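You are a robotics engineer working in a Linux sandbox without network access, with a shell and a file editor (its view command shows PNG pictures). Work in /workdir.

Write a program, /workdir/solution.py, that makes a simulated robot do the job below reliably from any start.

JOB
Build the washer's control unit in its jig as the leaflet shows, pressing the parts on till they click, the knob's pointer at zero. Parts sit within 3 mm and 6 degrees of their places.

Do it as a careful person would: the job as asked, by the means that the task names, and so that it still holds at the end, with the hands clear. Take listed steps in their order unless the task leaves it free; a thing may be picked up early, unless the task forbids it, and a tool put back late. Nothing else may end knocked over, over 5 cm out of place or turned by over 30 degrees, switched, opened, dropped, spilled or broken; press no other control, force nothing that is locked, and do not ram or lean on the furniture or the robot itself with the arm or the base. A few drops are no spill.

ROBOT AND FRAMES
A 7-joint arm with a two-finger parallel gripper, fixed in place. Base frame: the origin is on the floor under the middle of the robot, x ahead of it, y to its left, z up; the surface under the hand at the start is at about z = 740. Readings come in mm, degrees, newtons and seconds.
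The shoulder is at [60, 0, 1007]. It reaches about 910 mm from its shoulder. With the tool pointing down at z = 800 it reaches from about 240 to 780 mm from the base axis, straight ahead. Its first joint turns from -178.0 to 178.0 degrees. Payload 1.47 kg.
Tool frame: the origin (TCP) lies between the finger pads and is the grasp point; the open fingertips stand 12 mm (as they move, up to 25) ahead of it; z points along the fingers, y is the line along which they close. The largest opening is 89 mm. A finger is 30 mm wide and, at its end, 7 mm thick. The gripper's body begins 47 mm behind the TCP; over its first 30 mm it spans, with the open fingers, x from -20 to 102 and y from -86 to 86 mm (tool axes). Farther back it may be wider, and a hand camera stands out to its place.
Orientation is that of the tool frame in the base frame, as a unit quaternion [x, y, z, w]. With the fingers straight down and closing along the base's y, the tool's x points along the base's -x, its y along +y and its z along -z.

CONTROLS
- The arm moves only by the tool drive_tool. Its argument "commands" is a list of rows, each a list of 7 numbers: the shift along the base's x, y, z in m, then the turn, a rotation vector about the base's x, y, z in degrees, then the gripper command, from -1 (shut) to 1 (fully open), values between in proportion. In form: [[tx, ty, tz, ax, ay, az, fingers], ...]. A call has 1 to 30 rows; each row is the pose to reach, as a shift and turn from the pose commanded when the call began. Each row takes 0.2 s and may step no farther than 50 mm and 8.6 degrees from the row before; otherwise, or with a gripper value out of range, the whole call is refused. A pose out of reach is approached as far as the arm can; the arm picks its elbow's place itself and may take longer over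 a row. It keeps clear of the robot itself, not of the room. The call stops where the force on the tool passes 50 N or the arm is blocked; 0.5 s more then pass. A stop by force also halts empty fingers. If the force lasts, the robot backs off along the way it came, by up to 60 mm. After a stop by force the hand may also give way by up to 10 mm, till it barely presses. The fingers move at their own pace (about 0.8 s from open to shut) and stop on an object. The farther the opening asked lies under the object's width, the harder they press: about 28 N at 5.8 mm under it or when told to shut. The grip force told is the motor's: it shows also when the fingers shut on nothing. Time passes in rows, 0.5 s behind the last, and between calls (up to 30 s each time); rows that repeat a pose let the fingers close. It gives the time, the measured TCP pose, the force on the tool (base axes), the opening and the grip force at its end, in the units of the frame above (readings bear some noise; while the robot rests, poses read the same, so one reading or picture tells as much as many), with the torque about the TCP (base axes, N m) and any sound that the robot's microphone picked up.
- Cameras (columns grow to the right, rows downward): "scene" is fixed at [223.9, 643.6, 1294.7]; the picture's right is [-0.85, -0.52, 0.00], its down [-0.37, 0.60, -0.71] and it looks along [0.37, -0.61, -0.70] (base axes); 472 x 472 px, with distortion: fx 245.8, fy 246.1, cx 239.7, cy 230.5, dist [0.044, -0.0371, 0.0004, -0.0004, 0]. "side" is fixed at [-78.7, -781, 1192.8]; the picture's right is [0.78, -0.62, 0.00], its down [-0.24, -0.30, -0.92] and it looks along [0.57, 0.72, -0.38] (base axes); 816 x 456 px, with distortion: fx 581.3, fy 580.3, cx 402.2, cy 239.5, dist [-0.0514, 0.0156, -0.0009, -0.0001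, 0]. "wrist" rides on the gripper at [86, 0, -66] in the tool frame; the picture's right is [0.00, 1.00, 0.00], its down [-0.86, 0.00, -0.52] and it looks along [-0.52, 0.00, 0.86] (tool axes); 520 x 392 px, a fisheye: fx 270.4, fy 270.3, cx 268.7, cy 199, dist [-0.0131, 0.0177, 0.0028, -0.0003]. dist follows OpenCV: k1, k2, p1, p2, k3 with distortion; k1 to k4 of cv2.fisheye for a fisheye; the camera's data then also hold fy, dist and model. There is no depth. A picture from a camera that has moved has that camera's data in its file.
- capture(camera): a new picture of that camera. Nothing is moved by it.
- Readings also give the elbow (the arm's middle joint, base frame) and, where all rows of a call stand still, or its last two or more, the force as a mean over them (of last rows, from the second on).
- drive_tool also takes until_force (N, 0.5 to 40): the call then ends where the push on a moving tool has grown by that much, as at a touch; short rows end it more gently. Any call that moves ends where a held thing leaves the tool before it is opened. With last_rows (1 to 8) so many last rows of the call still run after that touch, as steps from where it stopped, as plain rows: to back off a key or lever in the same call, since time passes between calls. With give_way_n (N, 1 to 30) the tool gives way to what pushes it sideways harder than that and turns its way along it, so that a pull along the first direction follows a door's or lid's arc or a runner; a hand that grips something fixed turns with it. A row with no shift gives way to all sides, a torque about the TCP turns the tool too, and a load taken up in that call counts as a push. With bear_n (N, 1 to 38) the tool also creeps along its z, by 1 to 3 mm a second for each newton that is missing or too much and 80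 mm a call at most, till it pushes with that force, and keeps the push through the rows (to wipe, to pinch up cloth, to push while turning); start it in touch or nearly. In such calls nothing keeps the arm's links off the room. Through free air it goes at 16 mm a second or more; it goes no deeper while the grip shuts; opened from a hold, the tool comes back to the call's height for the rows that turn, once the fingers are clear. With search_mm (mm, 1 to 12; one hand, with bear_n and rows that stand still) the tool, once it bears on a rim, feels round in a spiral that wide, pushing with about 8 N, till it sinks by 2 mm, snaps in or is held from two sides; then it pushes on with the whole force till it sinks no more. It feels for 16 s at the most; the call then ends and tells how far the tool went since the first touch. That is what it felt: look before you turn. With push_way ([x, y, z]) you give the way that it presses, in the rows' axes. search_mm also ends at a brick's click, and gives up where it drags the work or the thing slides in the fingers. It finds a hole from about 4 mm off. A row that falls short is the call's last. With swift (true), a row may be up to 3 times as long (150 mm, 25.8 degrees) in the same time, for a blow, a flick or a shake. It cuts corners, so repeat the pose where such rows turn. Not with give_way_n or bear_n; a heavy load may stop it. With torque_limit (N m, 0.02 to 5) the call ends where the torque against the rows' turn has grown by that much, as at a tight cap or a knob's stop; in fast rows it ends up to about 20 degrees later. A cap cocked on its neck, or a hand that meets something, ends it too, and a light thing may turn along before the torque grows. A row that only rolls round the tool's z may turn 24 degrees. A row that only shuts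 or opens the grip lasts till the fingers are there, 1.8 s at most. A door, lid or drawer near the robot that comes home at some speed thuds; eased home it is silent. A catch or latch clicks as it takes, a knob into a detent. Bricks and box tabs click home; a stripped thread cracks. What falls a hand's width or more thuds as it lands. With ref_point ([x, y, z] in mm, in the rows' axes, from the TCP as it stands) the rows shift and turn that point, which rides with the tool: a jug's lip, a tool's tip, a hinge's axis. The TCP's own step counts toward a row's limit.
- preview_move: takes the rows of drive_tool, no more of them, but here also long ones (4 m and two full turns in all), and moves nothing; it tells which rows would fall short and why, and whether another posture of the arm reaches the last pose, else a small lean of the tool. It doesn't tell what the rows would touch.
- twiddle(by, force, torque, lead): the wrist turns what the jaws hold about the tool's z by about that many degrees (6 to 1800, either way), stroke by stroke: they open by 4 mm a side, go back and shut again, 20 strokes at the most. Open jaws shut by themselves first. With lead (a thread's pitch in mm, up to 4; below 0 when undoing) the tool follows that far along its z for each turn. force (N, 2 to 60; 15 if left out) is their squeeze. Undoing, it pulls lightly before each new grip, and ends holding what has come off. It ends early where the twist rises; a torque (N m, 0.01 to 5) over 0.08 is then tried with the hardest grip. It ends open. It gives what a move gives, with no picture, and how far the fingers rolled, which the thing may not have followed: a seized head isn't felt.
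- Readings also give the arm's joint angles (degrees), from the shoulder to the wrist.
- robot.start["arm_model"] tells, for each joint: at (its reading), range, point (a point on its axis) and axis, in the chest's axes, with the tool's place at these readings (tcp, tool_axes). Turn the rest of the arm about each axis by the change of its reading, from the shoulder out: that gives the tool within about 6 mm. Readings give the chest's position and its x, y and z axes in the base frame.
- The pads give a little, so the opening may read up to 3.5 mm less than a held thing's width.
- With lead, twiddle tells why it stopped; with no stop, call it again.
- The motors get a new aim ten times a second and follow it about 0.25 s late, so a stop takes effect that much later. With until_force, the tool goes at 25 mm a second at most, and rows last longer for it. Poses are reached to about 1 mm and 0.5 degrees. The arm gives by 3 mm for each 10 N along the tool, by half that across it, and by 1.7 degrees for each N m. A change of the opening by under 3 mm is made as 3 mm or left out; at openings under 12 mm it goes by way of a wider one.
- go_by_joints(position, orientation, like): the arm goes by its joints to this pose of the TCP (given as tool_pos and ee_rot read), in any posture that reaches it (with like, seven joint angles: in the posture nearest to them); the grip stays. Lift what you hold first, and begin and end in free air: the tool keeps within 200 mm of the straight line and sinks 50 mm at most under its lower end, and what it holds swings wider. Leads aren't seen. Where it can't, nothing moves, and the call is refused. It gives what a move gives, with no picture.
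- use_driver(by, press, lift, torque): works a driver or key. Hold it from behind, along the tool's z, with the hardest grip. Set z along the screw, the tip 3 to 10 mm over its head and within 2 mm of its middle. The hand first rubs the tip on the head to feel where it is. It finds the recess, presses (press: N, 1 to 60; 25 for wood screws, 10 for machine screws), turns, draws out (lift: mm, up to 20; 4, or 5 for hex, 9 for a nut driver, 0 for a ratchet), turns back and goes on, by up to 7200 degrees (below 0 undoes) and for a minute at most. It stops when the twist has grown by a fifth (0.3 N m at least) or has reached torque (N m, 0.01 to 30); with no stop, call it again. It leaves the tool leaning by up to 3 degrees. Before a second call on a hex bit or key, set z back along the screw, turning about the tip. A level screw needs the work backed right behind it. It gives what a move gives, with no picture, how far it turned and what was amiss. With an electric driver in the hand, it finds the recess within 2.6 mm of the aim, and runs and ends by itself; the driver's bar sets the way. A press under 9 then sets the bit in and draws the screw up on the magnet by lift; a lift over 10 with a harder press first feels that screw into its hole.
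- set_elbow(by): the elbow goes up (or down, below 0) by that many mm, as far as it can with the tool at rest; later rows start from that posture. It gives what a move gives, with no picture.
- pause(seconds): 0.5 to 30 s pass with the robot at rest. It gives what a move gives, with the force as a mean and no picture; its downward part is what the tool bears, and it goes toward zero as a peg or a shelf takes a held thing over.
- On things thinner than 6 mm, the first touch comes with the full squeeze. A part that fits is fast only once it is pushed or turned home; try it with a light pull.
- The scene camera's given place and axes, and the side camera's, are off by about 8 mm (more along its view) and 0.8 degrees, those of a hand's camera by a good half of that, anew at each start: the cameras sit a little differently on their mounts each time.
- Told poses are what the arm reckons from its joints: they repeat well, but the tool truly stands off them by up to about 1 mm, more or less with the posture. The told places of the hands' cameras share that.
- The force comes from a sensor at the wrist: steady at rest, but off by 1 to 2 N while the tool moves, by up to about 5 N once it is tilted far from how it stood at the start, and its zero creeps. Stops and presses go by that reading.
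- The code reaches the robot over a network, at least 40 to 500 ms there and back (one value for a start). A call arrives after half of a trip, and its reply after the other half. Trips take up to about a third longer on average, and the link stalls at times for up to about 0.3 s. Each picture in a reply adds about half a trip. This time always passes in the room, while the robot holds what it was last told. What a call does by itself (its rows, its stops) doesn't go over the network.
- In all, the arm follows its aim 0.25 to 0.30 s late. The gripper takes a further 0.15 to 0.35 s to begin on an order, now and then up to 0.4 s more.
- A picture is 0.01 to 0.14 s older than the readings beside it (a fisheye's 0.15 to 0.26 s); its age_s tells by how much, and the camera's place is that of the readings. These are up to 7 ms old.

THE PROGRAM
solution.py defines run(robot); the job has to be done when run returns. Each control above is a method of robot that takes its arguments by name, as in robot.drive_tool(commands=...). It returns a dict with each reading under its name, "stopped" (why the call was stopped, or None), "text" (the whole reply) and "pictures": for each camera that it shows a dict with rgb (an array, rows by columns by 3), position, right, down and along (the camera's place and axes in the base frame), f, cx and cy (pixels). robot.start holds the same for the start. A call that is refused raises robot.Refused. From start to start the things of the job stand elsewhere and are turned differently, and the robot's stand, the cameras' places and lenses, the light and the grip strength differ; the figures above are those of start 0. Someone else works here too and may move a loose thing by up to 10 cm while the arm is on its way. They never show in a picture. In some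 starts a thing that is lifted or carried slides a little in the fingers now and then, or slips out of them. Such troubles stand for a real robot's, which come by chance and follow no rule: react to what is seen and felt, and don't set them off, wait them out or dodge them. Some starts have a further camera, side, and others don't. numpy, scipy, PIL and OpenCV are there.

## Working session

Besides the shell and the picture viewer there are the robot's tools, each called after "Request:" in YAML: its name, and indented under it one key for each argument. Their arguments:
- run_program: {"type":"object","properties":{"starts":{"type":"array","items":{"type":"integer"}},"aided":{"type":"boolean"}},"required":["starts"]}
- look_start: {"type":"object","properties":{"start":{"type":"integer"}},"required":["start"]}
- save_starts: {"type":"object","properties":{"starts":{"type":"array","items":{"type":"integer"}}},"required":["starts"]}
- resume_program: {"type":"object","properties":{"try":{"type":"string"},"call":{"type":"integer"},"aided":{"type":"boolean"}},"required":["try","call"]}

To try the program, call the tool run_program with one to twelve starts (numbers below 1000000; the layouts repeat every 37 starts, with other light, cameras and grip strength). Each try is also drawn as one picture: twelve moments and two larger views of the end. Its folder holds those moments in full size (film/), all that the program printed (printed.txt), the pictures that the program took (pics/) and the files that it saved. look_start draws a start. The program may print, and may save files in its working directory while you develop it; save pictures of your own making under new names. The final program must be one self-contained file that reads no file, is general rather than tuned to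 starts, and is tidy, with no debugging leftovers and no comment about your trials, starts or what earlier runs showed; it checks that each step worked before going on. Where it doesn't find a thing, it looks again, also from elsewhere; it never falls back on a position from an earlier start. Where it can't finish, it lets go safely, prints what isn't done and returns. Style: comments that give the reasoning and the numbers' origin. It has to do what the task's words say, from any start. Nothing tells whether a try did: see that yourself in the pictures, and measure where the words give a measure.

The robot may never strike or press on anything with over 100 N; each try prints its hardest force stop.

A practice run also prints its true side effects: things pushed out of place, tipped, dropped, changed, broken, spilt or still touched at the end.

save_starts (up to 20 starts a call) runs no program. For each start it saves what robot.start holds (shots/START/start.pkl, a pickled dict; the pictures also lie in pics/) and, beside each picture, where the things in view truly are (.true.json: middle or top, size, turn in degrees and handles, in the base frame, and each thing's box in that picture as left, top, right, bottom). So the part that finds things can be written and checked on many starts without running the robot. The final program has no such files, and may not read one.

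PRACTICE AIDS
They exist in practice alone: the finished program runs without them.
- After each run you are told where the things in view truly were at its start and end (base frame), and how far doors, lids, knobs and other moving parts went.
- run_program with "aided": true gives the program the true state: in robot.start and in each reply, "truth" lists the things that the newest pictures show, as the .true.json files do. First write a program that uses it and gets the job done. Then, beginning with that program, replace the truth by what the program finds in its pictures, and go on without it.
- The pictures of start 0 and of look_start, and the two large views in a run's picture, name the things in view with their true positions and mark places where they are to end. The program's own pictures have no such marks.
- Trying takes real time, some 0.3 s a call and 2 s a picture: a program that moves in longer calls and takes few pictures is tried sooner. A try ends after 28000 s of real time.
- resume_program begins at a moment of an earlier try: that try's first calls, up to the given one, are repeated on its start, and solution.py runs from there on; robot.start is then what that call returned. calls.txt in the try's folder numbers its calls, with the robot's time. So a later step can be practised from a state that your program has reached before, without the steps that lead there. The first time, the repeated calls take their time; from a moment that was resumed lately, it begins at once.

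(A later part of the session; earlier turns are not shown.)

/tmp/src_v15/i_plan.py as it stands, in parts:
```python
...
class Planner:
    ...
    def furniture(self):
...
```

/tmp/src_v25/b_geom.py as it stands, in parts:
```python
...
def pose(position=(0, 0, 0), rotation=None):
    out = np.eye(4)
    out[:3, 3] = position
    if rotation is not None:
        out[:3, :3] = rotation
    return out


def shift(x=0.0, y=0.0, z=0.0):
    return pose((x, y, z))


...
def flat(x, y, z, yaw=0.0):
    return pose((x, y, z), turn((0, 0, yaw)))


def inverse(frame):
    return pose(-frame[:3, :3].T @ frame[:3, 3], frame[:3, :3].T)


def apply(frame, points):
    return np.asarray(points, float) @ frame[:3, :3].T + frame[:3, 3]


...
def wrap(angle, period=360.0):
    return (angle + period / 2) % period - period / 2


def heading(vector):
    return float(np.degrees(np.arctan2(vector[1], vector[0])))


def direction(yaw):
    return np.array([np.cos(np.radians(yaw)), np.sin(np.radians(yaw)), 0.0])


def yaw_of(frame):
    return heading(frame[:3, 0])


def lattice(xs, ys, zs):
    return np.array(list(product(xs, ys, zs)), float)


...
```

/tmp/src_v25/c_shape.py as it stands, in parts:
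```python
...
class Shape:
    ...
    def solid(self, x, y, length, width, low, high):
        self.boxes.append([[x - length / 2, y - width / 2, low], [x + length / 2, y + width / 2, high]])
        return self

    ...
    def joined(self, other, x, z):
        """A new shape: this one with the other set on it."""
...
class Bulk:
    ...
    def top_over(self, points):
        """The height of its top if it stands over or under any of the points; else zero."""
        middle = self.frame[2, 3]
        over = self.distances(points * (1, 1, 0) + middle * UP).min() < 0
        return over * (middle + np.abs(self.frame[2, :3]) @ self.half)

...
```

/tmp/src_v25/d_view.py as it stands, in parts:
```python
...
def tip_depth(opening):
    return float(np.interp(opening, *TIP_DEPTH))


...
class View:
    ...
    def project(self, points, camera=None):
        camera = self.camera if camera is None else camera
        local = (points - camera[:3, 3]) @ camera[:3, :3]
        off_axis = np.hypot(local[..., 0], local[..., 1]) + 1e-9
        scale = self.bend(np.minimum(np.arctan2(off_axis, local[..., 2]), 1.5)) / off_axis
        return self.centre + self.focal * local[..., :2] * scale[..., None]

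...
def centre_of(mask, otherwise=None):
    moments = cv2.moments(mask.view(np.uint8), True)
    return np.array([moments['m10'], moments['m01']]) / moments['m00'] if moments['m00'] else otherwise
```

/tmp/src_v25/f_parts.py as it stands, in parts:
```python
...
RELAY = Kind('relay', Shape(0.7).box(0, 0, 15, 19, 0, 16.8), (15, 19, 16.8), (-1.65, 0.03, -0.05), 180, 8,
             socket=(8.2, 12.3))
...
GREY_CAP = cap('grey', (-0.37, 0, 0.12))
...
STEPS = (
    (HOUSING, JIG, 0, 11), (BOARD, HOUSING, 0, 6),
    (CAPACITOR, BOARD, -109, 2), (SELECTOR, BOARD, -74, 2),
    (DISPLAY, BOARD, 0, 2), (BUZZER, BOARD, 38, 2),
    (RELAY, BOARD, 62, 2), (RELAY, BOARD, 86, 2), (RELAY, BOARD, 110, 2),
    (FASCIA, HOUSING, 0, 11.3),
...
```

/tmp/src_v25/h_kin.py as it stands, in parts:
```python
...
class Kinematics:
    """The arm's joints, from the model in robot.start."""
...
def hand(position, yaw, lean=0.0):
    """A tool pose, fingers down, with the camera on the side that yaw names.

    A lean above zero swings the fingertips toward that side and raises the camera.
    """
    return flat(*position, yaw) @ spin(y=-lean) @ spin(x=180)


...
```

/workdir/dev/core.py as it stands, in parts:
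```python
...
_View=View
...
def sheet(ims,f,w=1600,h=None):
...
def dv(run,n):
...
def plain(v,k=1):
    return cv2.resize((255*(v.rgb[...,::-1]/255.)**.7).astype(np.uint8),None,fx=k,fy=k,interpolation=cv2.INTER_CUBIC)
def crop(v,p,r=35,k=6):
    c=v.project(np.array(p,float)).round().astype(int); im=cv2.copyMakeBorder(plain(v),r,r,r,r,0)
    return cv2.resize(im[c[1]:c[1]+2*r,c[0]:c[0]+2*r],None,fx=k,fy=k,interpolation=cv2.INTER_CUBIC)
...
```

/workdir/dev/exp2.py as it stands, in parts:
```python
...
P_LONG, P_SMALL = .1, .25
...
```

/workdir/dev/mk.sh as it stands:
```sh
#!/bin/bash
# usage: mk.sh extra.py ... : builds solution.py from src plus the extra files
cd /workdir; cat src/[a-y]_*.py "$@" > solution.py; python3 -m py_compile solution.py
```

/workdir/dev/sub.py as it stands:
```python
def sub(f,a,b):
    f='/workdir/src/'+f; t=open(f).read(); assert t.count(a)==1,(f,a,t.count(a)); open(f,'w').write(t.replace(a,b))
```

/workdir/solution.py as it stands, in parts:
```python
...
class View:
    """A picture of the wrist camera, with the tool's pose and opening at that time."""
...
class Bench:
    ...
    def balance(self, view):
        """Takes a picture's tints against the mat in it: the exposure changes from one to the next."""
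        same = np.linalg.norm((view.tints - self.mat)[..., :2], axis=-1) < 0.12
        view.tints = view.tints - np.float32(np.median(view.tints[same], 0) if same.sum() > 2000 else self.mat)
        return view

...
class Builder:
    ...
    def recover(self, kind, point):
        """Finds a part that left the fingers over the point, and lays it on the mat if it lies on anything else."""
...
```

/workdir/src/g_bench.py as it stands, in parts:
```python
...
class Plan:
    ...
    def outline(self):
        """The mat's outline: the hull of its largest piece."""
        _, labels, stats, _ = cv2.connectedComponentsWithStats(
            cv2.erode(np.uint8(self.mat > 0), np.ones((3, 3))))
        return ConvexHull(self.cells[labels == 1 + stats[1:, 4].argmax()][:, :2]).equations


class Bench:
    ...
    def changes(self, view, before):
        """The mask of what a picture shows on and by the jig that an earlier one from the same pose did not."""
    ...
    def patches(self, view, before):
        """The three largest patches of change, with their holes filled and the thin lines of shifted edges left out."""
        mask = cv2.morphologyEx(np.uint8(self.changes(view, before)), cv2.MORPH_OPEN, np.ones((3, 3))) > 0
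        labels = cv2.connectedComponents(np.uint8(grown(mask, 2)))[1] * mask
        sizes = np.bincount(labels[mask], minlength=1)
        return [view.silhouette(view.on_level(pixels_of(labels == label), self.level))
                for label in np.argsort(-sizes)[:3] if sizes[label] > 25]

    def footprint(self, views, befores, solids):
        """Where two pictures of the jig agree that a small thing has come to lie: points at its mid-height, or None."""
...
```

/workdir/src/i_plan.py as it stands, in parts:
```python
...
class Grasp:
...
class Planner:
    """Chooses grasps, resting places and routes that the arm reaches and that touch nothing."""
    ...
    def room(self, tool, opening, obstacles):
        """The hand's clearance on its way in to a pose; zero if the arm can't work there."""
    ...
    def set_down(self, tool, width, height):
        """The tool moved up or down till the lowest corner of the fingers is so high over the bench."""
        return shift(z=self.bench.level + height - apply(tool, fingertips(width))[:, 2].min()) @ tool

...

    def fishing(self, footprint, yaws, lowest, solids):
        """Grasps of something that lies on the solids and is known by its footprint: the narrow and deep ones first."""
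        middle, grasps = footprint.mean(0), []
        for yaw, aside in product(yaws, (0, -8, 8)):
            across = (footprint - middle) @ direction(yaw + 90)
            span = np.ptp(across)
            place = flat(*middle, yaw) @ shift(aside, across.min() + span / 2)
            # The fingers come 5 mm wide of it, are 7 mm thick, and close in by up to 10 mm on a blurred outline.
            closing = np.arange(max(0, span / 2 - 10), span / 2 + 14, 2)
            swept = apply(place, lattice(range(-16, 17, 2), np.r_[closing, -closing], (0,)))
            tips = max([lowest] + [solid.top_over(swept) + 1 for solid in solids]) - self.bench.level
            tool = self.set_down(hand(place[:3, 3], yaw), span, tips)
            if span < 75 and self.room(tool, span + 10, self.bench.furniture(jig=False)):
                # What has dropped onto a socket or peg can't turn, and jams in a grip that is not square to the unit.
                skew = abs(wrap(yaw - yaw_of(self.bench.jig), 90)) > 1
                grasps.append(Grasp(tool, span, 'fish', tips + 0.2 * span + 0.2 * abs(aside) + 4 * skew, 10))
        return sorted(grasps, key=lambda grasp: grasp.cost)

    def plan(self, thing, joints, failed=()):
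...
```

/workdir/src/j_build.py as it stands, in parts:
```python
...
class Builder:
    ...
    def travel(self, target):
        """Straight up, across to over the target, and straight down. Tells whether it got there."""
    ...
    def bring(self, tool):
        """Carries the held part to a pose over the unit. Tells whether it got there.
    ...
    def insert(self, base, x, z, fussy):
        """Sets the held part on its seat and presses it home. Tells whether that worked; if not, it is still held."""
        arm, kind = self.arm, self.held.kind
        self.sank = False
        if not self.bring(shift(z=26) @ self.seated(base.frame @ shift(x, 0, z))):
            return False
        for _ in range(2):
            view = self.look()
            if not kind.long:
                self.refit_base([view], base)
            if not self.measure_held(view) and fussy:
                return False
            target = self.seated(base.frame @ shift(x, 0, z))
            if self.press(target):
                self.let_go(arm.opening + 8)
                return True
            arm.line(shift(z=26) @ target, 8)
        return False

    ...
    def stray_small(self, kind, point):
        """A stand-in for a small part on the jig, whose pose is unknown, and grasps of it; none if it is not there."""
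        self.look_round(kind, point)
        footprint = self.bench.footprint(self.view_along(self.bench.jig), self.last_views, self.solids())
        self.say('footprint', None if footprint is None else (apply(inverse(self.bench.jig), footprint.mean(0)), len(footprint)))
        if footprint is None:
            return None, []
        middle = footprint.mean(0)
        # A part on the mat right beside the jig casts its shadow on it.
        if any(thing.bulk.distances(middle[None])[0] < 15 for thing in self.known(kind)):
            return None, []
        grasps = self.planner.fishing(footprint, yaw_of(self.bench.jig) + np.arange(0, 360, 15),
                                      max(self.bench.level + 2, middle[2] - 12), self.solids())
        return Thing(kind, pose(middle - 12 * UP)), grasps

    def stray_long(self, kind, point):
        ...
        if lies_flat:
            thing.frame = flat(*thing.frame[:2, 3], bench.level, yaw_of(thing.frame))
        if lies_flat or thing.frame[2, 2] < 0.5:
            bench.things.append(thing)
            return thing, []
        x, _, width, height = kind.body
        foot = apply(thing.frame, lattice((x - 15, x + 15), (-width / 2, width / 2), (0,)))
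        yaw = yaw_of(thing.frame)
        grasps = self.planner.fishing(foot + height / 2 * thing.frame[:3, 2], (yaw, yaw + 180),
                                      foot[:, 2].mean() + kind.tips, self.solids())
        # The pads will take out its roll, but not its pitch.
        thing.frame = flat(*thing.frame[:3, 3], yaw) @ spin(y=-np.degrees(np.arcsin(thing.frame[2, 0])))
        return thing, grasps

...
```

View /workdir/tmp/a.png

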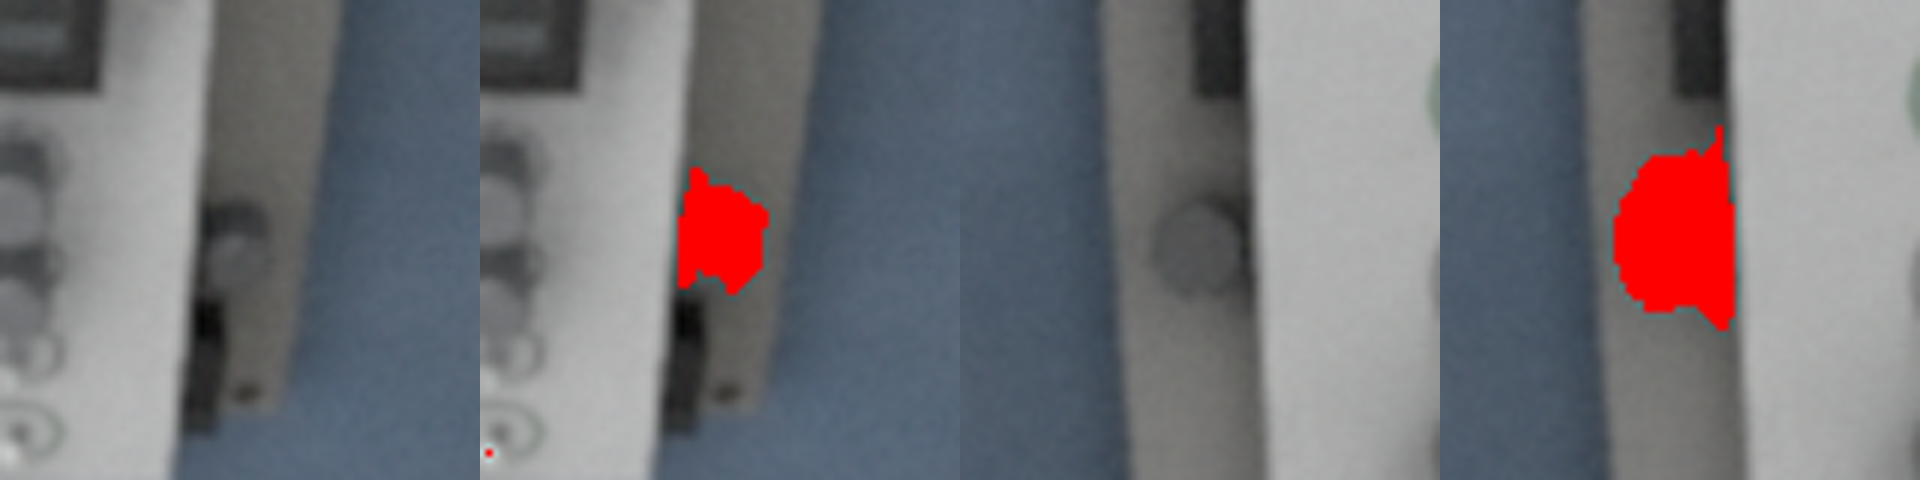

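```bash
cd /workdir && cat > tmp/e.py <<'E'
exec(open('dev/sub.py').read())
sub('i_plan.py','''    def fishing(self, footprint, yaws, lowest, solids):
        """Grasps of something that lies on the solids and is known by its footprint: the narrow and deep ones first."""
        middle, grasps = footprint.mean(0), []
        for yaw, aside in product(yaws, (0, -8, 8)):
            across = (footprint - middle) @ direction(yaw + 90)
            span = np.ptp(across)
            place = flat(*middle, yaw) @ shift(aside, across.min() + span / 2)
            # The fingers come 5 mm wide of it, are 7 mm thick, and close in by up to 10 mm on a blurred outline.
            closing = np.arange(max(0, span / 2 - 10), span / 2 + 14, 2)
            swept = apply(place, lattice(range(-16, 17, 2), np.r_[closing, -closing], (0,)))
            tips = max([lowest] + [solid.top_over(swept) + 1 for solid in solids]) - self.bench.level
            tool = self.set_down(hand(place[:3, 3], yaw), span, tips)
            if span < 75 and self.room(tool, span + 10, self.bench.furniture(jig=False)):
                # What has dropped onto a socket or peg can't turn, and jams in a grip that is not square to the unit.
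                skew = abs(wrap(yaw - yaw_of(self.bench.jig), 90)) > 1
                grasps.append(Grasp(tool, span, 'fish', tips + 0.2 * span + 0.2 * abs(aside) + 4 * skew, 10))
        return sorted(grasps, key=lambda grasp: grasp.cost)
''','''    def fishing(self, kind, footprint, yaws, lowest, solids):
        """Grasps of a part that lies on the solids and is known by its footprint; narrow and deep ones cost least."""
        middle, grasps = footprint.mean(0), []
        for yaw, aside, tight in product(yaws, (0, -6, 6, -11, 11), (False, True)):
            across = (footprint - middle) @ direction(yaw + 90)
            place = flat(*middle, yaw) @ shift(aside, (across.min() + across.max()) / 2)
            # The footprint includes the part's shadow; in a tight corner, the fingers go by the part's own size.
            span, slack = (min(np.ptp(across), max(kind.size)), 7) if tight else (np.ptp(across), 10)
            # The fingers are 7 mm thick, keep 1.5 mm clear, and close in by up to 10 mm on a blurred outline.
            closing = np.linspace(max(0, span / 2 - 10), (span + slack) / 2 + 8.5, 12)
            swept = apply(place, lattice(range(-16, 17, 2), np.r_[closing, -closing], (0,)))
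            tips = max([lowest] + [solid.top_over(swept) + 1 for solid in solids]) - self.bench.level
            tool = self.set_down(hand(place[:3, 3], yaw), span, tips)
            if span < 75 and self.room(tool, span + slack, self.bench.furniture(jig=False)):
                # What has dropped onto a socket or peg can't turn, and jams in a grip that is not square to the unit.
                skew = abs(wrap(yaw - yaw_of(self.bench.jig), 90)) > 1
                cost = tips + 0.2 * (np.ptp(across) + abs(aside)) + 4 * skew + 3 * tight
                grasps.append(Grasp(tool, span, 'fish', cost, slack))
        return grasps
''')
sub('j_build.py','''        grasps = self.planner.fishing(footprint, yaw_of(self.bench.jig) + np.arange(0, 360, 15),''','''        grasps = self.planner.fishing(kind, footprint, yaw_of(self.bench.jig) + np.arange(0, 360, 15),''')
sub('j_build.py','''        grasps = self.planner.fishing(foot + height / 2 * thing.frame[:3, 2], (yaw, yaw + 180),''','''        grasps = self.planner.fishing(kind, foot + height / 2 * thing.frame[:3, 2], (yaw, yaw + 180),''')
E
python3 tmp/e.py; cat > tmp/a.py <<'E'
exec(open('dev/core.py').read())
run='028_start113'
start=pickle.load(open('shots/2/start.pkl','rb')) if not os.path.exists('shots/113') else pickle.load(open('shots/113/start.pkl','rb'))
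vs=[dv(run,n) for n in (93,94)]; bs=[dv(run,n) for n in (88,89)]
b=vs[0].bench
solids=[s for t in vs[0].unit+b.things for s in t.solids]
fp=b.footprint(vs,bs,solids)
P=Planner(Kinematics(start),b); t=time.time()
G=P.fishing(GREY_CAP,fp,yaw_of(b.jig)+np.arange(0,360,15),max(b.level+2,fp[0,2]-12),solids); print(time.time()-t,len(G))
for g in sorted(G,key=lambda g:g.cost)[:10]:
    f=inverse(b.jig)@g.tool; print(f[:3,3]-(0,0,tip_depth(g.width)),round(heading(f[:3,1])),round(g.width,1),g.slack,round(g.cost,1))
E
ls shots | head -40 | tr '\n' ' '; timeout 100 python3 tmp/a.py; cat dev/mkresume.py
```

```text
0 1 10 11 12 13 14 15 16 17 18 19 2 20 21 22 23 24 25 26 3 4 5 6 7 8 9 1.5049374103546143 230
[92.37 49.42  9.  ] 0 14.1 7 18.0
[92.37 54.42  9.  ] 0 14.1 7 19.0
[88.62 53.84  9.  ] 15 24.3 10 20.1
[88.62 53.84  9.  ] -165 24.3 10 20.1
[95.75 53.86  9.  ] -15 14.1 7 22.8
[95.75 53.86  9.  ] 165 14.1 7 22.8
[88.62 53.84  9.  ] 15 14.1 7 23.1
[88.62 53.84  9.  ] -165 14.1 7 23.1
[92.37 49.42 21.  ] 0 24.0 10 27.0
[92.37 54.42 21.  ] 0 24.0 10 28.0
"""mkresume.py RUN VIEW X Y Z NSTEPS : writes dev/exp_resume.py, which restores a builder after a drop."""
import sys,pickle,numpy as np
run,n=sys.argv[1],int(sys.argv[2]); p=list(map(float,sys.argv[3:6])); steps=int(sys.argv[6])
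d=pickle.load(open(f'/workdir/runs/{run}/v{n:03d}.pkl','rb'))
L=lambda a:np.asarray(a).round(6).tolist()
open('/workdir/dev/exp_resume.py','w').write(f'''

def _survey(self):
    K = {{k.name: k for k in SMALL_KINDS + (HOUSING, BOARD, FASCIA, JIG)}}; b = self.bench
    self.arm.mount = np.array({L(d['mount'])}); b.level = {d['level']}; b.mat = np.float32({L(d['mat'])})
    b.edge = np.array({L(d['edge'])}); b.leaflet = np.array({L(d['leaflet'])})
    self.unit = {{K[a]: Thing(K[a], np.array(f)) for a, f in {[(a,L(f)) for a,f in d['unit']]}}}; b.jig = self.unit[JIG].frame
    b.things = [Thing(K[a], np.array(f), 0.6, 400) for a, f in {[(a,L(f)) for a,f in d['things'] if a!=d['held'][0] or 'cap' in a or 'relay' in a]}]
    for i in {d['done']}:
        k, o, x, z = STEPS[i]
        if not k.long: self.unit[o].shape = self.unit[o].shape.joined(k.shape, x, z)
    self.recover(K[{d['held'][0]!r}], np.array({p}))
Builder.survey = _survey
_b2 = Builder.build
def _b3(self, step):
    if {len(d['done'])} <= STEPS.index(step) < {len(d['done'])+steps}: _b2(self, step)
Builder.build = _b3
_ai = Arm.__init__
def _ai2(self, robot):
    robot.start.setdefault('pictures', {{}}).setdefault('wrist', dict(right=[1,0,0], down=[0,1,0], along=[0,0,1], position=[0,0,0])) 
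    _ai(self, robot)
Arm.__init__ = _ai2
''')
```

```bash
cd /workdir && python3 dev/mkresume.py 028_start113 90 429.8 426.8 813.9 3 && python3 - <<'E'
import pickle,base64,zlib
D=[]
for n in (88,89):
    d=pickle.load(open(f'/workdir/runs/028_start113/v{n:03d}.pkl','rb')); D.append((d['pic'],d['tool'],d['w'],d['mount']))
b=base64.b64encode(zlib.compress(pickle.dumps(D))).decode()
t=open('/workdir/dev/exp_resume.py').read()
t=t.replace("    self.recover(K[","    import base64, zlib\n    self.last_views = [b.balance(View(*d)) for d in _pk.loads(zlib.decompress(base64.b64decode('"+b+"')))]\n    self.recover(K[")
open('/workdir/dev/exp_resume.py','w').write(t)
E
dev/mk.sh dev/debug.py dev/exp_resume.py; ls -la solution.py; sed -n 512,517p runs/028_start113/calls.txt
```

```text
-rw-r--r-- 1 agent agent 119094 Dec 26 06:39 solution.py
512 977.6 s drive_tool
513 981.0 s go_by_joints
514 982.5 s drive_tool
515 984.2 s drive_tool
516 985.7 s drive_tool
517 987.1 s drive_toolTraceback (most recent call last):
  File "/workdir/dev/mkresume.py", line 13, in <module>
    b.things = [Thing(K[a], np.array(f), 0.6, 400) for a, f in {[(a,L(f)) for a,f in d['things'] if a!=d['held'][0] or 'cap' in a or 'relay' in a]}]
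                                                                                                       ~~~~~~~~~^^^
TypeError: 'NoneType' object is not subscriptable
```

Request:
resume_program:
  try: "028_start113"
  call: 515
  aided: true

```text
start 113: the program crashed; ended at 1006 s after 0 calls; force stops 0; side effects: wj temp is still touched; picture: runs/031_start113/film.png
truly, at the start (base frame, mm): unit housing middle [81.0, 580.0, 748.0], turned -46.0 degrees; circuit board middle [170.0, 717.0, 750.0], turned -58.0 degrees; purple capacitor middle [244.0, 451.0, 749.0], turned 177.0 degrees; selector switch middle [588.0, 336.0, 751.0], turned -131.0 degrees; display module middle [577.0, 55.0, 748.0], turned -106.0 degrees; buzzer middle [308.0, 336.0, 748.0], turned -67.0 degrees; relay middle [490.0, 246.0, 748.0], turned 84.0 degrees; relay middle [305.0, 290.0, 748.0], turned -110.0 degrees; relay middle [347.0, 270.0, 748.0], turned 87.0 degrees; fascia middle [302.0, 758.0, 753.0], turned -34.0 degrees; display bezel middle [670.0, 327.0, 744.0], turned 98.0 degrees; dial ring middle [699.0, 244.0, 744.0], turned 109.0 degrees; programme knob middle [561.0, 219.0, 752.0], turned 27.0 degrees; red button cap middle [462.0, 567.0, 746.0], turned -176.0 degrees; grey button cap middle [575.0, 380.0, 746.0], turned -139.0 degrees; grey button cap middle [390.0, 347.0, 746.0], turned 74.0 degrees
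truly, at the end (base frame, mm): unit housing middle [358.0, 498.0, 759.0], turned -45.0 degrees; circuit board middle [365.0, 491.0, 767.0], turned -45.0 degrees; purple capacitor middle [288.0, 568.0, 768.0], turned 132.0 degrees; selector switch middle [313.0, 544.0, 777.0], turned -136.0 degrees; display module middle [366.0, 491.0, 769.0], turned -45.0 degrees; buzzer middle [392.0, 464.0, 767.0], turned 68.0 degrees; relay middle [426.0, 430.0, 768.0], turned -45.0 degrees; relay middle [409.0, 447.0, 768.0], turned -46.0 degrees; relay middle [443.0, 413.0, 769.0], turned -45.0 degrees; fascia middle [365.0, 491.0, 776.0], turned -45.0 degrees; display bezel middle [365.0, 491.0, 787.0], turned 135.0 degrees; dial ring middle [313.0, 544.0, 787.0], turned 31.0 degrees; programme knob middle [313.0, 544.0, 795.0], turned -44.0 degrees; red button cap middle [284.0, 572.0, 788.0], turned 78.0 degrees; grey button cap middle [429.0, 427.0, 814.0], turned -13.0 degrees; grey button cap middle [397.0, 459.0, 788.0], turned 150.0 degrees
Traceback (most recent call last):
  File "solution.py", line 2253, in run
    _run(robot)
    ~~~~^^^^^^^
  File "solution.py", line 2183, in run
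    builder, done = Builder(robot), 0
                    ~~~~~~~^^^^^^^
  File "solution.py", line 2243, in _i
    _init(self, robot); _B.append(self)
    ~~~~~^^^^^^^^^^^^^
  File "solution.py", line 1586, in __init__
    self.arm = Arm(robot)
               ~~~^^^^^^^
  File "solution.py", line 1166, in __init__
    picture = robot.start['pictures']['wrist']
              ~~~~~~~~~~~~~~~~~~~~~~~^^^^^^^^^
KeyError: 'wrist'
```

```bash
cd /workdir && sed -i "s/^L=lambda/if len(sys.argv)>7: d['held']=(sys.argv[7],None)\nL=lambda/" dev/mkresume.py && python3 dev/mkresume.py 028_start113 91 429.8 426.8 813.9 3 'grey cap' && python3 - <<'E'
import pickle,base64,zlib
D=[]
for n in (88,89):
    d=pickle.load(open(f'/workdir/runs/028_start113/v{n:03d}.pkl','rb')); D.append((d['pic'],d['tool'],d['w'],d['mount']))
b=base64.b64encode(zlib.compress(pickle.dumps(D))).decode()
t=open('/workdir/dev/exp_resume.py').read()
t=t.replace("    self.recover(K[","    import base64, zlib\n    self.last_views = [b.balance(View(*d)) for d in _pk.loads(zlib.decompress(base64.b64decode('"+b+"')))]\n    self.recover(K[")
open('/workdir/dev/exp_resume.py','w').write(t); print(len(t))
E
dev/mk.sh dev/debug.py dev/exp_resume.py; ls -la solution.py; tail -12 solution.py | cut -c1-200
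```

```text
1030482
-rw-r--r-- 1 agent agent 1149576 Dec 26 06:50 solution.py
    self.last_views = [b.balance(View(*d)) for d in _pk.loads(zlib.decompress(base64.b64decode('eJx8vVeQJOeVLjaGAMml2+Dukrs3dAmCBDAOM9PelPdVXd5XV3VXm/Km3fTMYPy0n+4eB2AwcAThCHI39KIHPUl62Rt60FXE6r4p4j4p
    self.recover(K['grey cap'], np.array([429.8, 426.8, 813.9]))
Builder.survey = _survey
_b2 = Builder.build
def _b3(self, step):
    if 16 <= STEPS.index(step) < 19: _b2(self, step)
Builder.build = _b3
_ai = Arm.__init__
def _ai2(self, robot):
    robot.start.setdefault('pictures', {}).setdefault('wrist', dict(right=[1,0,0], down=[0,1,0], along=[0,0,1], position=[0,0,0])) 
    _ai(self, robot)
Arm.__init__ = _ai2
```

Request:
resume_program:
  try: "028_start113"
  call: 517
  aided: true

```text
start 113: the program ran to its end; ended at 1164 s after 115 calls; force stops 0; side effects: none; picture: runs/032_start113/film.png
truly, at the start (base frame, mm): unit housing middle [81.0, 580.0, 748.0], turned -46.0 degrees; circuit board middle [170.0, 717.0, 750.0], turned -58.0 degrees; purple capacitor middle [244.0, 451.0, 749.0], turned 177.0 degrees; selector switch middle [588.0, 336.0, 751.0], turned -131.0 degrees; display module middle [577.0, 55.0, 748.0], turned -106.0 degrees; buzzer middle [308.0, 336.0, 748.0], turned -67.0 degrees; relay middle [490.0, 246.0, 748.0], turned 84.0 degrees; relay middle [305.0, 290.0, 748.0], turned -110.0 degrees; relay middle [347.0, 270.0, 748.0], turned 87.0 degrees; fascia middle [302.0, 758.0, 753.0], turned -34.0 degrees; display bezel middle [670.0, 327.0, 744.0], turned 98.0 degrees; dial ring middle [699.0, 244.0, 744.0], turned 109.0 degrees; programme knob middle [561.0, 219.0, 752.0], turned 27.0 degrees; red button cap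 middle [462.0, 567.0, 746.0], turned -176.0 degrees; grey button cap middle [575.0, 380.0, 746.0], turned -139.0 degrees; grey button cap middle [390.0, 347.0, 746.0], turned 74.0 degrees
truly, at the end (base frame, mm): unit housing middle [358.0, 498.0, 759.0], turned -45.0 degrees; fascia middle [365.0, 491.0, 776.0], turned -45.0 degrees; display bezel middle [365.0, 491.0, 787.0], turned 135.0 degrees; dial ring middle [313.0, 544.0, 787.0], turned 31.0 degrees; programme knob middle [313.0, 544.0, 795.0], turned -44.0 degrees; red button cap middle [284.0, 572.0, 788.0], turned 78.0 degrees; grey button cap middle [397.0, 459.0, 788.0], turned 150.0 degrees; grey button cap middle [413.0, 443.0, 788.0], turned 75.0 degrees; green button cap middle [548.0, 522.0, 746.0], turned 80.0 degrees
Stopped: no grey cap was found. Not fitted: grey cap, green cap
```

```bash
cd /workdir && cut -c1-180 runs/032_start113/log.txt | head -50; grep '=====' runs/028_start113/log.txt | tail -4; python3 - <<'E'
import pickle
d=pickle.load(open('/workdir/runs/028_start113/v091.pkl','rb')); print(d['done'],[(a,f[:3,3].round()) for a,f in d['things']])
E
```

```text
1018.4 c7 v1 looked round ()
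1029.0 c13 v3 footprint None
1029.0 c13 v3 stray None () None
1029.0 c13 v3 ===== grey cap 90
1071.3 c47 v14 stock 1 (<green cap [547.8 522.3] 0 b=0.60>)
1071.3 c47 v14 !! REFUSED it found no way there; nothing moved [ 194.31 -303.16  980.74] [-65.97 -39.83   0.   153.04  -0.31  52.78   1.19] [-36.3  -7.5  -3.  148.2  -9.9  -3.6   8
1122.4 c81 v25 stock 1 (<green cap [547.4 521.9] 0 b=0.72>)
1163.8 c114 v36 stock 1 (<green cap [547.6 521.7] 0 b=0.67>)
1163.8 c114 v36 NOTE Traceback (most recent call last):
  File "solution.py", line 2187, in run
    builder.build(step)
    ~~~~~~~~~~~~~^^^^^^
  File "solution.py", line 2277, in _b3
    if 16 <= STEPS.index(step) < 19: _b2(self, step)
                                     ~~~^^^^^^^^^^^^
  File "solution.py", line 2238, in _b
    _build(self, step); _DONE.append(STEPS.index(step))
    ~~~~~~^^^^^^^^^^^^
  File "solution.py", line 2152, in build
    self.fetch(kind)
    ~~~~~~~~~~^^^^^^
  File "solution.py", line 1802, in fetch
    thing, others = self.find(kind), []
                    ~~~~~~~~~^^^^^^
  File "solution.py", line 1721, in find
    raise Stuck(f'no {kind.name} was found')
<run_path>.Stuck: no grey cap was found

1163.8 c114 v36 END 91.78 4.18
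 836.3 c434 v77 ===== red cap -114
 878.6 c457 v81 ===== grey cap 46
 920.4 c481 v85 ===== grey cap 68
 963.8 c505 v89 ===== grey cap 90
[0, 1, 2, 3, 4, 5, 6, 7, 8, 9, 10, 11, 12, 13, 14, 15] [('green cap', array([548., 522., 740.]))]
```

```bash
cd /workdir && cat > tmp/a.py <<'E'
exec(open('dev/core.py').read())
ims=[]
for run,n in (('032_start113',0),('032_start113',2),('032_start113',3),('028_start113',91),('028_start113',88),('028_start113',89)):
    v=dv(run,n); im=plain(v); cv2.putText(im,f'{run[:3]} {n}',(5,20),0,.7,(0,255,255),2); ims.append(im)
    T=v.d['truth']; T=T['things'] if isinstance(T,dict) else T
    print(n,v.tool[:3,3],[(t['name'],t['centre'],t['tilt']) for t in T if 'grey' in t['name']])
sheet(ims,'tmp/a.png',w=1600)
E
timeout 100 python3 tmp/a.py; head -5 runs/032_start113/calls.txt
```

```text
0 [310.6 296.9 967.8] [('grey button cap', [429.0, 427.0, 790.0], 0), ('grey button cap', [397.0, 459.0, 788.0], 0), ('grey button cap', [413.0, 443.0, 788.0], 0)]
2 [339.6 516.4 904.9] [('grey button cap', [429.0, 427.0, 790.0], 0), ('grey button cap', [397.0, 459.0, 788.0], 0), ('grey button cap', [413.0, 443.0, 788.0], 0)]
3 [388.9 466.4 904.8] [('grey button cap', [429.0, 427.0, 790.0], 0), ('grey button cap', [397.0, 459.0, 788.0], 0), ('grey button cap', [413.0, 443.0, 788.0], 0)]
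91 [310.7 297.1 967.3] [('grey button cap', [459.0, 457.0, 754.0], 0), ('grey button cap', [397.0, 459.0, 788.0], 0)]
88 [339.8 516.3 905.2] [('grey button cap', [575.0, 380.0, 746.0], 0), ('grey button cap', [397.0, 459.0, 788.0], 0)]
89 [389.4 466.4 905. ] [('grey button cap', [575.0, 380.0, 746.0], 0), ('grey button cap', [397.0, 459.0, 788.0], 0)]
1 3.0 s go_by_joints
2 5.5 s go_by_joints
3 7.6 s drive_tool
4 7.9 s capture
5 9.9 s go_by_joints
```

View /workdir/tmp/a.png

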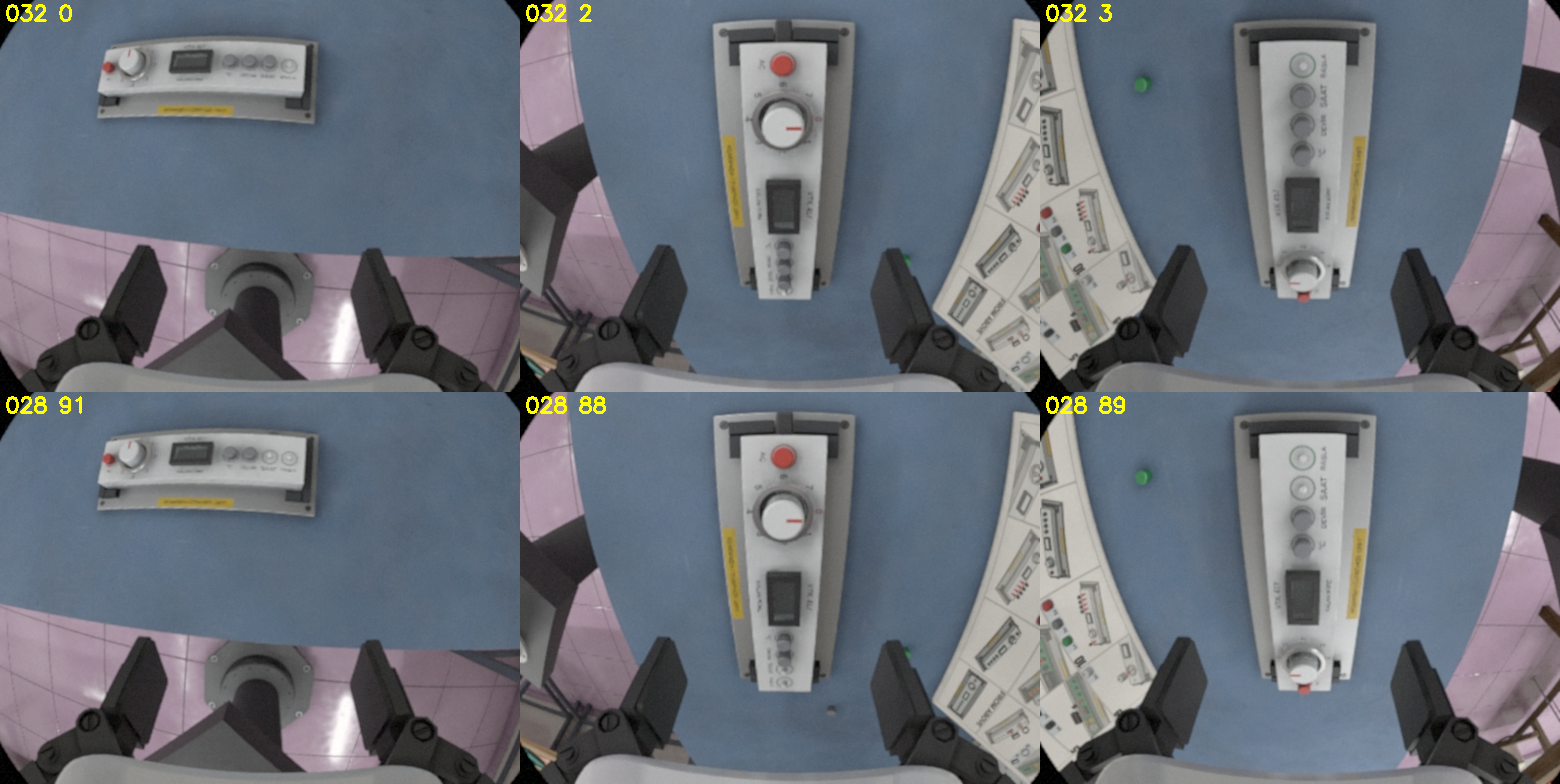

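```bash
cd /workdir && cat > tmp/a.py <<'E'
exec(open('dev/core.py').read())
vs=[dv('032_start113',n) for n in (2,3)]; bs=[dv('028_start113',n) for n in (88,89)]
b=vs[0].bench
solids=[s for t in vs[0].unit+b.things for s in t.solids]
print(b.footprint(vs,bs,solids))
p=np.array([429,427,790.]); ims=[]
for n,v,be in zip((2,3),vs,bs):
    ims.append(crop(v,p,30,6)); ims.append(crop(be,p,30,6))
    w=dv('032_start113',n); w.rgb=w.rgb.copy(); ch=b.changes(v,be); w.rgb[ch]=(255,0,0); ims.append(crop(w,p,30,6))
    print([(m.sum(),centre_of(m)) for m in b.patches(v,be)],v.project(p),ch.sum())
sheet(ims,'tmp/a.png',w=1100)
E
timeout 100 python3 tmp/a.py
```

```text
[[420.17 425.98 787.  ]
 [420.17 427.98 787.  ]
 [422.17 423.98 787.  ]
 [422.17 425.98 787.  ]
 [422.17 427.98 787.  ]
 [422.17 429.98 787.  ]
 [422.17 431.98 787.  ]
 [422.17 433.98 787.  ]
 [424.17 421.98 787.  ]
 [424.17 423.98 787.  ]
 [424.17 425.98 787.  ]
 [424.17 427.98 787.  ]
 [424.17 429.98 787.  ]
 [424.17 431.98 787.  ]
 [424.17 433.98 787.  ]
 [424.17 435.98 787.  ]
 [426.17 419.98 787.  ]
 [426.17 421.98 787.  ]
 [426.17 423.98 787.  ]
 [426.17 425.98 787.  ]
 [426.17 427.98 787.  ]
 [426.17 429.98 787.  ]
 [426.17 431.98 787.  ]
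 [426.17 433.98 787.  ]
 [426.17 435.98 787.  ]
 [426.17 437.98 787.  ]
 [428.17 417.98 787.  ]
 [428.17 419.98 787.  ]
 [428.17 421.98 787.  ]
 [428.17 423.98 787.  ]
 [428.17 425.98 787.  ]
 [428.17 427.98 787.  ]
 [428.17 429.98 787.  ]
 [428.17 431.98 787.  ]
 [428.17 433.98 787.  ]
 [428.17 435.98 787.  ]
 [428.17 437.98 787.  ]
 [430.17 417.98 787.  ]
 [430.17 419.98 787.  ]
 [430.17 421.98 787.  ]
 [430.17 423.98 787.  ]
 [430.17 425.98 787.  ]
 [430.17 427.98 787.  ]
 [430.17 429.98 787.  ]
 [430.17 431.98 787.  ]
 [430.17 433.98 787.  ]
 [430.17 435.98 787.  ]
 [430.17 437.98 787.  ]
 [432.17 415.98 787.  ]
 [432.17 417.98 787.  ]
 [432.17 419.98 787.  ]
 [432.17 421.98 787.  ]
 [432.17 423.98 787.  ]
 [432.17 425.98 787.  ]
 [432.17 427.98 787.  ]
 [432.17 429.98 787.  ]
 [432.17 431.98 787.  ]
 [432.17 433.98 787.  ]
 [432.17 435.98 787.  ]
 [434.17 415.98 787.  ]
 [434.17 417.98 787.  ]
 [434.17 419.98 787.  ]
 [434.17 421.98 787.  ]
 [434.17 423.98 787.  ]
 [434.17 425.98 787.  ]
 [434.17 427.98 787.  ]
 [434.17 429.98 787.  ]
 [434.17 431.98 787.  ]
 [434.17 433.98 787.  ]
 [434.17 435.98 787.  ]
 [436.17 415.98 787.  ]
 [436.17 417.98 787.  ]
 [436.17 419.98 787.  ]
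 [436.17 421.98 787.  ]
 [436.17 423.98 787.  ]
 [436.17 425.98 787.  ]
 [436.17 427.98 787.  ]
 [436.17 429.98 787.  ]
 [436.17 431.98 787.  ]
 [436.17 433.98 787.  ]
 [436.17 435.98 787.  ]
 [438.17 417.98 787.  ]
 [438.17 419.98 787.  ]
 [438.17 421.98 787.  ]
 [438.17 423.98 787.  ]
 [438.17 425.98 787.  ]
 [438.17 427.98 787.  ]
 [438.17 429.98 787.  ]
 [438.17 431.98 787.  ]
 [438.17 433.98 787.  ]
 [440.17 419.98 787.  ]
 [440.17 421.98 787.  ]
 [440.17 423.98 787.  ]
 [440.17 425.98 787.  ]
 [440.17 427.98 787.  ]
 [440.17 429.98 787.  ]
 [440.17 431.98 787.  ]
 [440.17 433.98 787.  ]
 [442.17 421.98 787.  ]
 [442.17 423.98 787.  ]
 [442.17 425.98 787.  ]
 [442.17 427.98 787.  ]
 [442.17 429.98 787.  ]
 [442.17 431.98 787.  ]
 [444.17 425.98 787.  ]
 [444.17 427.98 787.  ]]
[(np.int64(262), array([265.95, 281.34]))] [263.84 282.42] 275
[(np.int64(1058), array([256.27,  93.72]))] [261.57  96.4 ] 869
```

View /workdir/tmp/a.png

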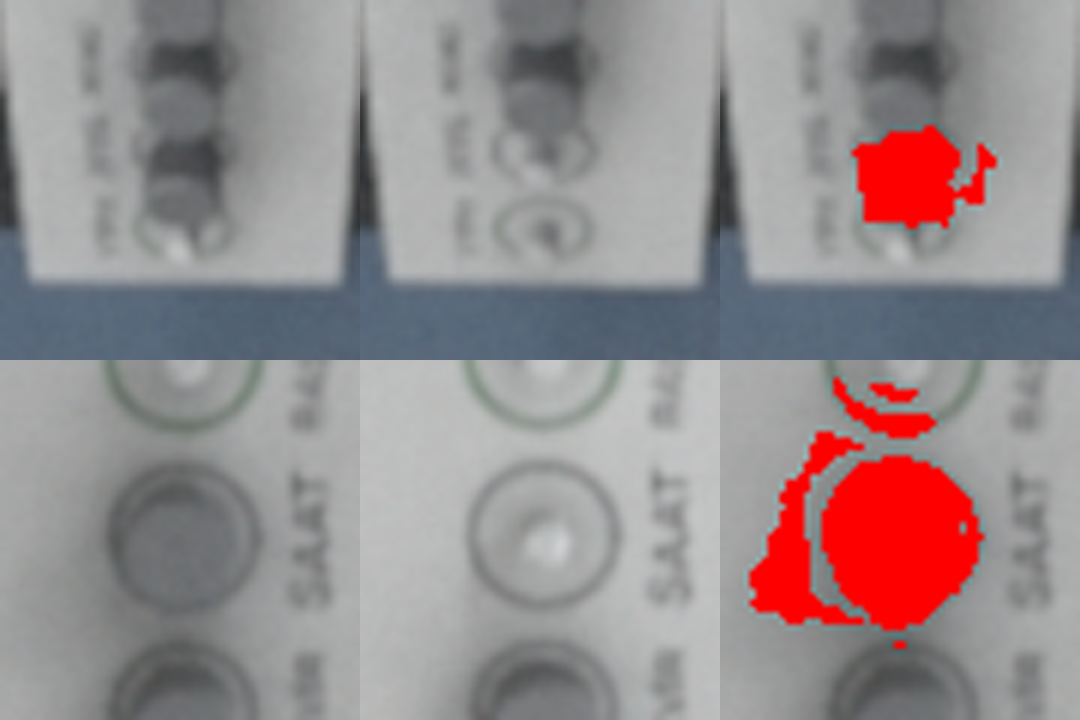

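```bash
cd /workdir && cat > tmp/a.py <<'E'
exec(open('dev/core.py').read())
import base64,zlib,re
t=open('dev/exp_resume.py').read(); D=pickle.loads(zlib.decompress(base64.b64decode(re.search(r"b64decode\('(.*?)'\)",t).group(1))))
vs=[dv('032_start113',n) for n in (2,3)]; b=vs[0].bench
bs=[b.balance(_View(*d)) for d in D]
solids=[s for t in vs[0].unit+b.things for s in t.solids]
f=b.footprint(vs,bs,solids); print(None if f is None else len(f))
print([(t.kind.name,t.frame[:3,3]) for t in b.things], vs[0].d['done'])
for i in range(16):
    k,o,x,z=STEPS[i]
    if not k.long:
        t=[t for t in vs[0].unit if t.kind is o][0]; t.shape=t.shape.joined(k.shape,x,z)
solids=[s for t in vs[0].unit+b.things for s in t.solids]
f=b.footprint(vs,bs,solids); print(None if f is None else len(f))
print(sorted(set(tuple(s.half.round(1)) for s in solids if s.half[:2].min()>20)))
E
timeout 100 python3 tmp/a.py
```

```text
106
[('green cap', array([547.82, 522.27, 740.  ]))] []
106
[(np.float64(21.8), np.float64(21.8), np.float64(4.4)), (np.float64(114.5), np.float64(23.0), np.float64(1.0)), (np.float64(129.5), np.float64(29.5), np.float64(9.8)), (np.float64(149.7), np.float64(57.0), np.float64(4.0))]
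```

```bash
cd /workdir; cat dev/exp2.py; cat dev/mk.sh; cat dev/story.sh
```

```text
# ---- experiment: let parts fall over the jig
_insert = Builder.insert
_RNG = []
def _tr(b, kind, tag):
    r = b.arm.robot.capture(camera='scene'); b.arm.calls += 1; T = r.get('truth') or []; T = T['things'] if isinstance(T, dict) else T
    for t in T:
        if kind.name.split()[-1] in t['name'] and ('cap' not in kind.name.split() or kind.name.split()[0] in t['name']):
            p = apply(inverse(b.bench.jig), t['centre'])
            b.say(tag, t['name'], p, 'yaw', wrap(t.get('yaw', 0) - yaw_of(b.bench.jig)), 'tilt', t['tilt'])
def _ins(self, base, x, z, fussy):
    if not _RNG:
        seed = int(abs(self.bench.jig[0, 3] * 1000)) + 1; _RNG.extend([np.random.default_rng(seed), set()])
    rng, seen = _RNG; kind, arm = self.held.kind, self.arm
    forced = (kind, x) in ((RELAY, 110), (GREY_CAP, 68))
    if (kind, x) not in seen and (forced or rng.random() < (P_LONG if kind.long else P_SMALL)):
        seen.add((kind, x))
        target = self.seated(base.frame @ shift(x, 0, z)); mode = 0 if forced else rng.choice(3, p=(.2, .45, .35))
        if mode == 0:
            self.travel(shift(z=26) @ target); v = np.zeros(3); w = 0
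        elif mode == 1:
            self.travel(shift(*rng.uniform(-6, 6, 2), rng.uniform(40, 110)) @ target); v = np.zeros(3); w = 0
        else:
            away = (arm.tool[:3, 3] - target[:3, 3]) * (1, 1, 0); away /= np.linalg.norm(away)
            v = -away * rng.uniform(5, 25); w = rng.uniform(-3, 3) * kind.long
            self.travel(shift(*(away * rng.uniform(10, 150 if kind.long else 70) - 5 * v)) @ self.planner.raised(target) @ spin(z=rng.uniform(-25, 25)))
        rows = [[*(k * v / 1000), 0, 0, k * w, -1 if k < 2 else 1] for k in range(1, 8)]
        self.say('LET FALL', mode); arm.load = None
        arm.note(arm.robot.drive_tool(commands=[[float(x) for x in r] for r in rows])); arm.aim = arm.tool; arm.open_to(89)
        arm.line(arm.aim @ shift(z=-30)); arm.stay(5); _tr(self, kind, 'TRUTH')
        raise Dropped
    seen.add((kind, x))
    return _insert(self, base, x, z, fussy)
Builder.insert = _ins
P_LONG, P_SMALL = .1, .25


_fetch = Builder.fetch
def _fe(self, kind):
    if kind is RING and not getattr(self, 'ringed', 0) and int(self.bench.jig[1, 3]) % 2:
        self.ringed = 1; self.say('NOTE ring marked')
        for t in self.known(RING): t.frame = t.overturned()
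    return _fetch(self, kind)
Builder.fetch = _fe
#!/bin/bash
# usage: mk.sh extra.py ... : builds solution.py from src plus the extra files
cd /workdir; cat src/[a-y]_*.py "$@" > solution.py; python3 -m py_compile solution.py
#!/bin/bash
# usage: story.sh RUN [from-pattern] : the drop story of a run
grep -E "=====|LET FALL|TRUTH|footprint|stray|NOTE|!!|descent|DROPPED|pointer|touched|search|SLID" /workdir/runs/$1/log.txt | awk '/=====/{h=$0; next} {if(h){print h; h=""} print}' | sed -E 's/ +/ /g; s/^ ?[0-9.]+ c[0-9]+ //' | cut -c1-${2:-130}
```

```bash
cd /workdir && python3 - <<'E'
t=open('dev/exp2.py').read()
t=t[:t.index("\n\n_fetch = Builder.fetch")]
t=t.replace("""        if mode == 0:
            self.travel(shift(z=26) @ target); v = np.zeros(3); w = 0
""","""        if not kind.long:
            across = self.bench.jig[:3, 1] * np.sign((arm.tool - target)[:3, 3] @ self.bench.jig[:3, 1])
            off = 0 if mode == 0 else rng.uniform(8, 60); v = -across * rng.uniform(0, 20) * (mode > 0); w = 0
            self.bring(pose(across * off - 5 * v) @ shift(z=26) @ target)
        elif mode == 0:
            self.travel(shift(z=26) @ target); v = np.zeros(3); w = 0
""").replace("forced = (kind, x) in ((RELAY, 110), (GREY_CAP, 68))","forced = False").replace("P_LONG, P_SMALL = .1, .25","P_LONG, P_SMALL = .1, .35")
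open('dev/exp2.py','w').write(t+"\n")
E
dev/mk.sh dev/debug.py dev/exp2.py
```

```text
(no output)
```

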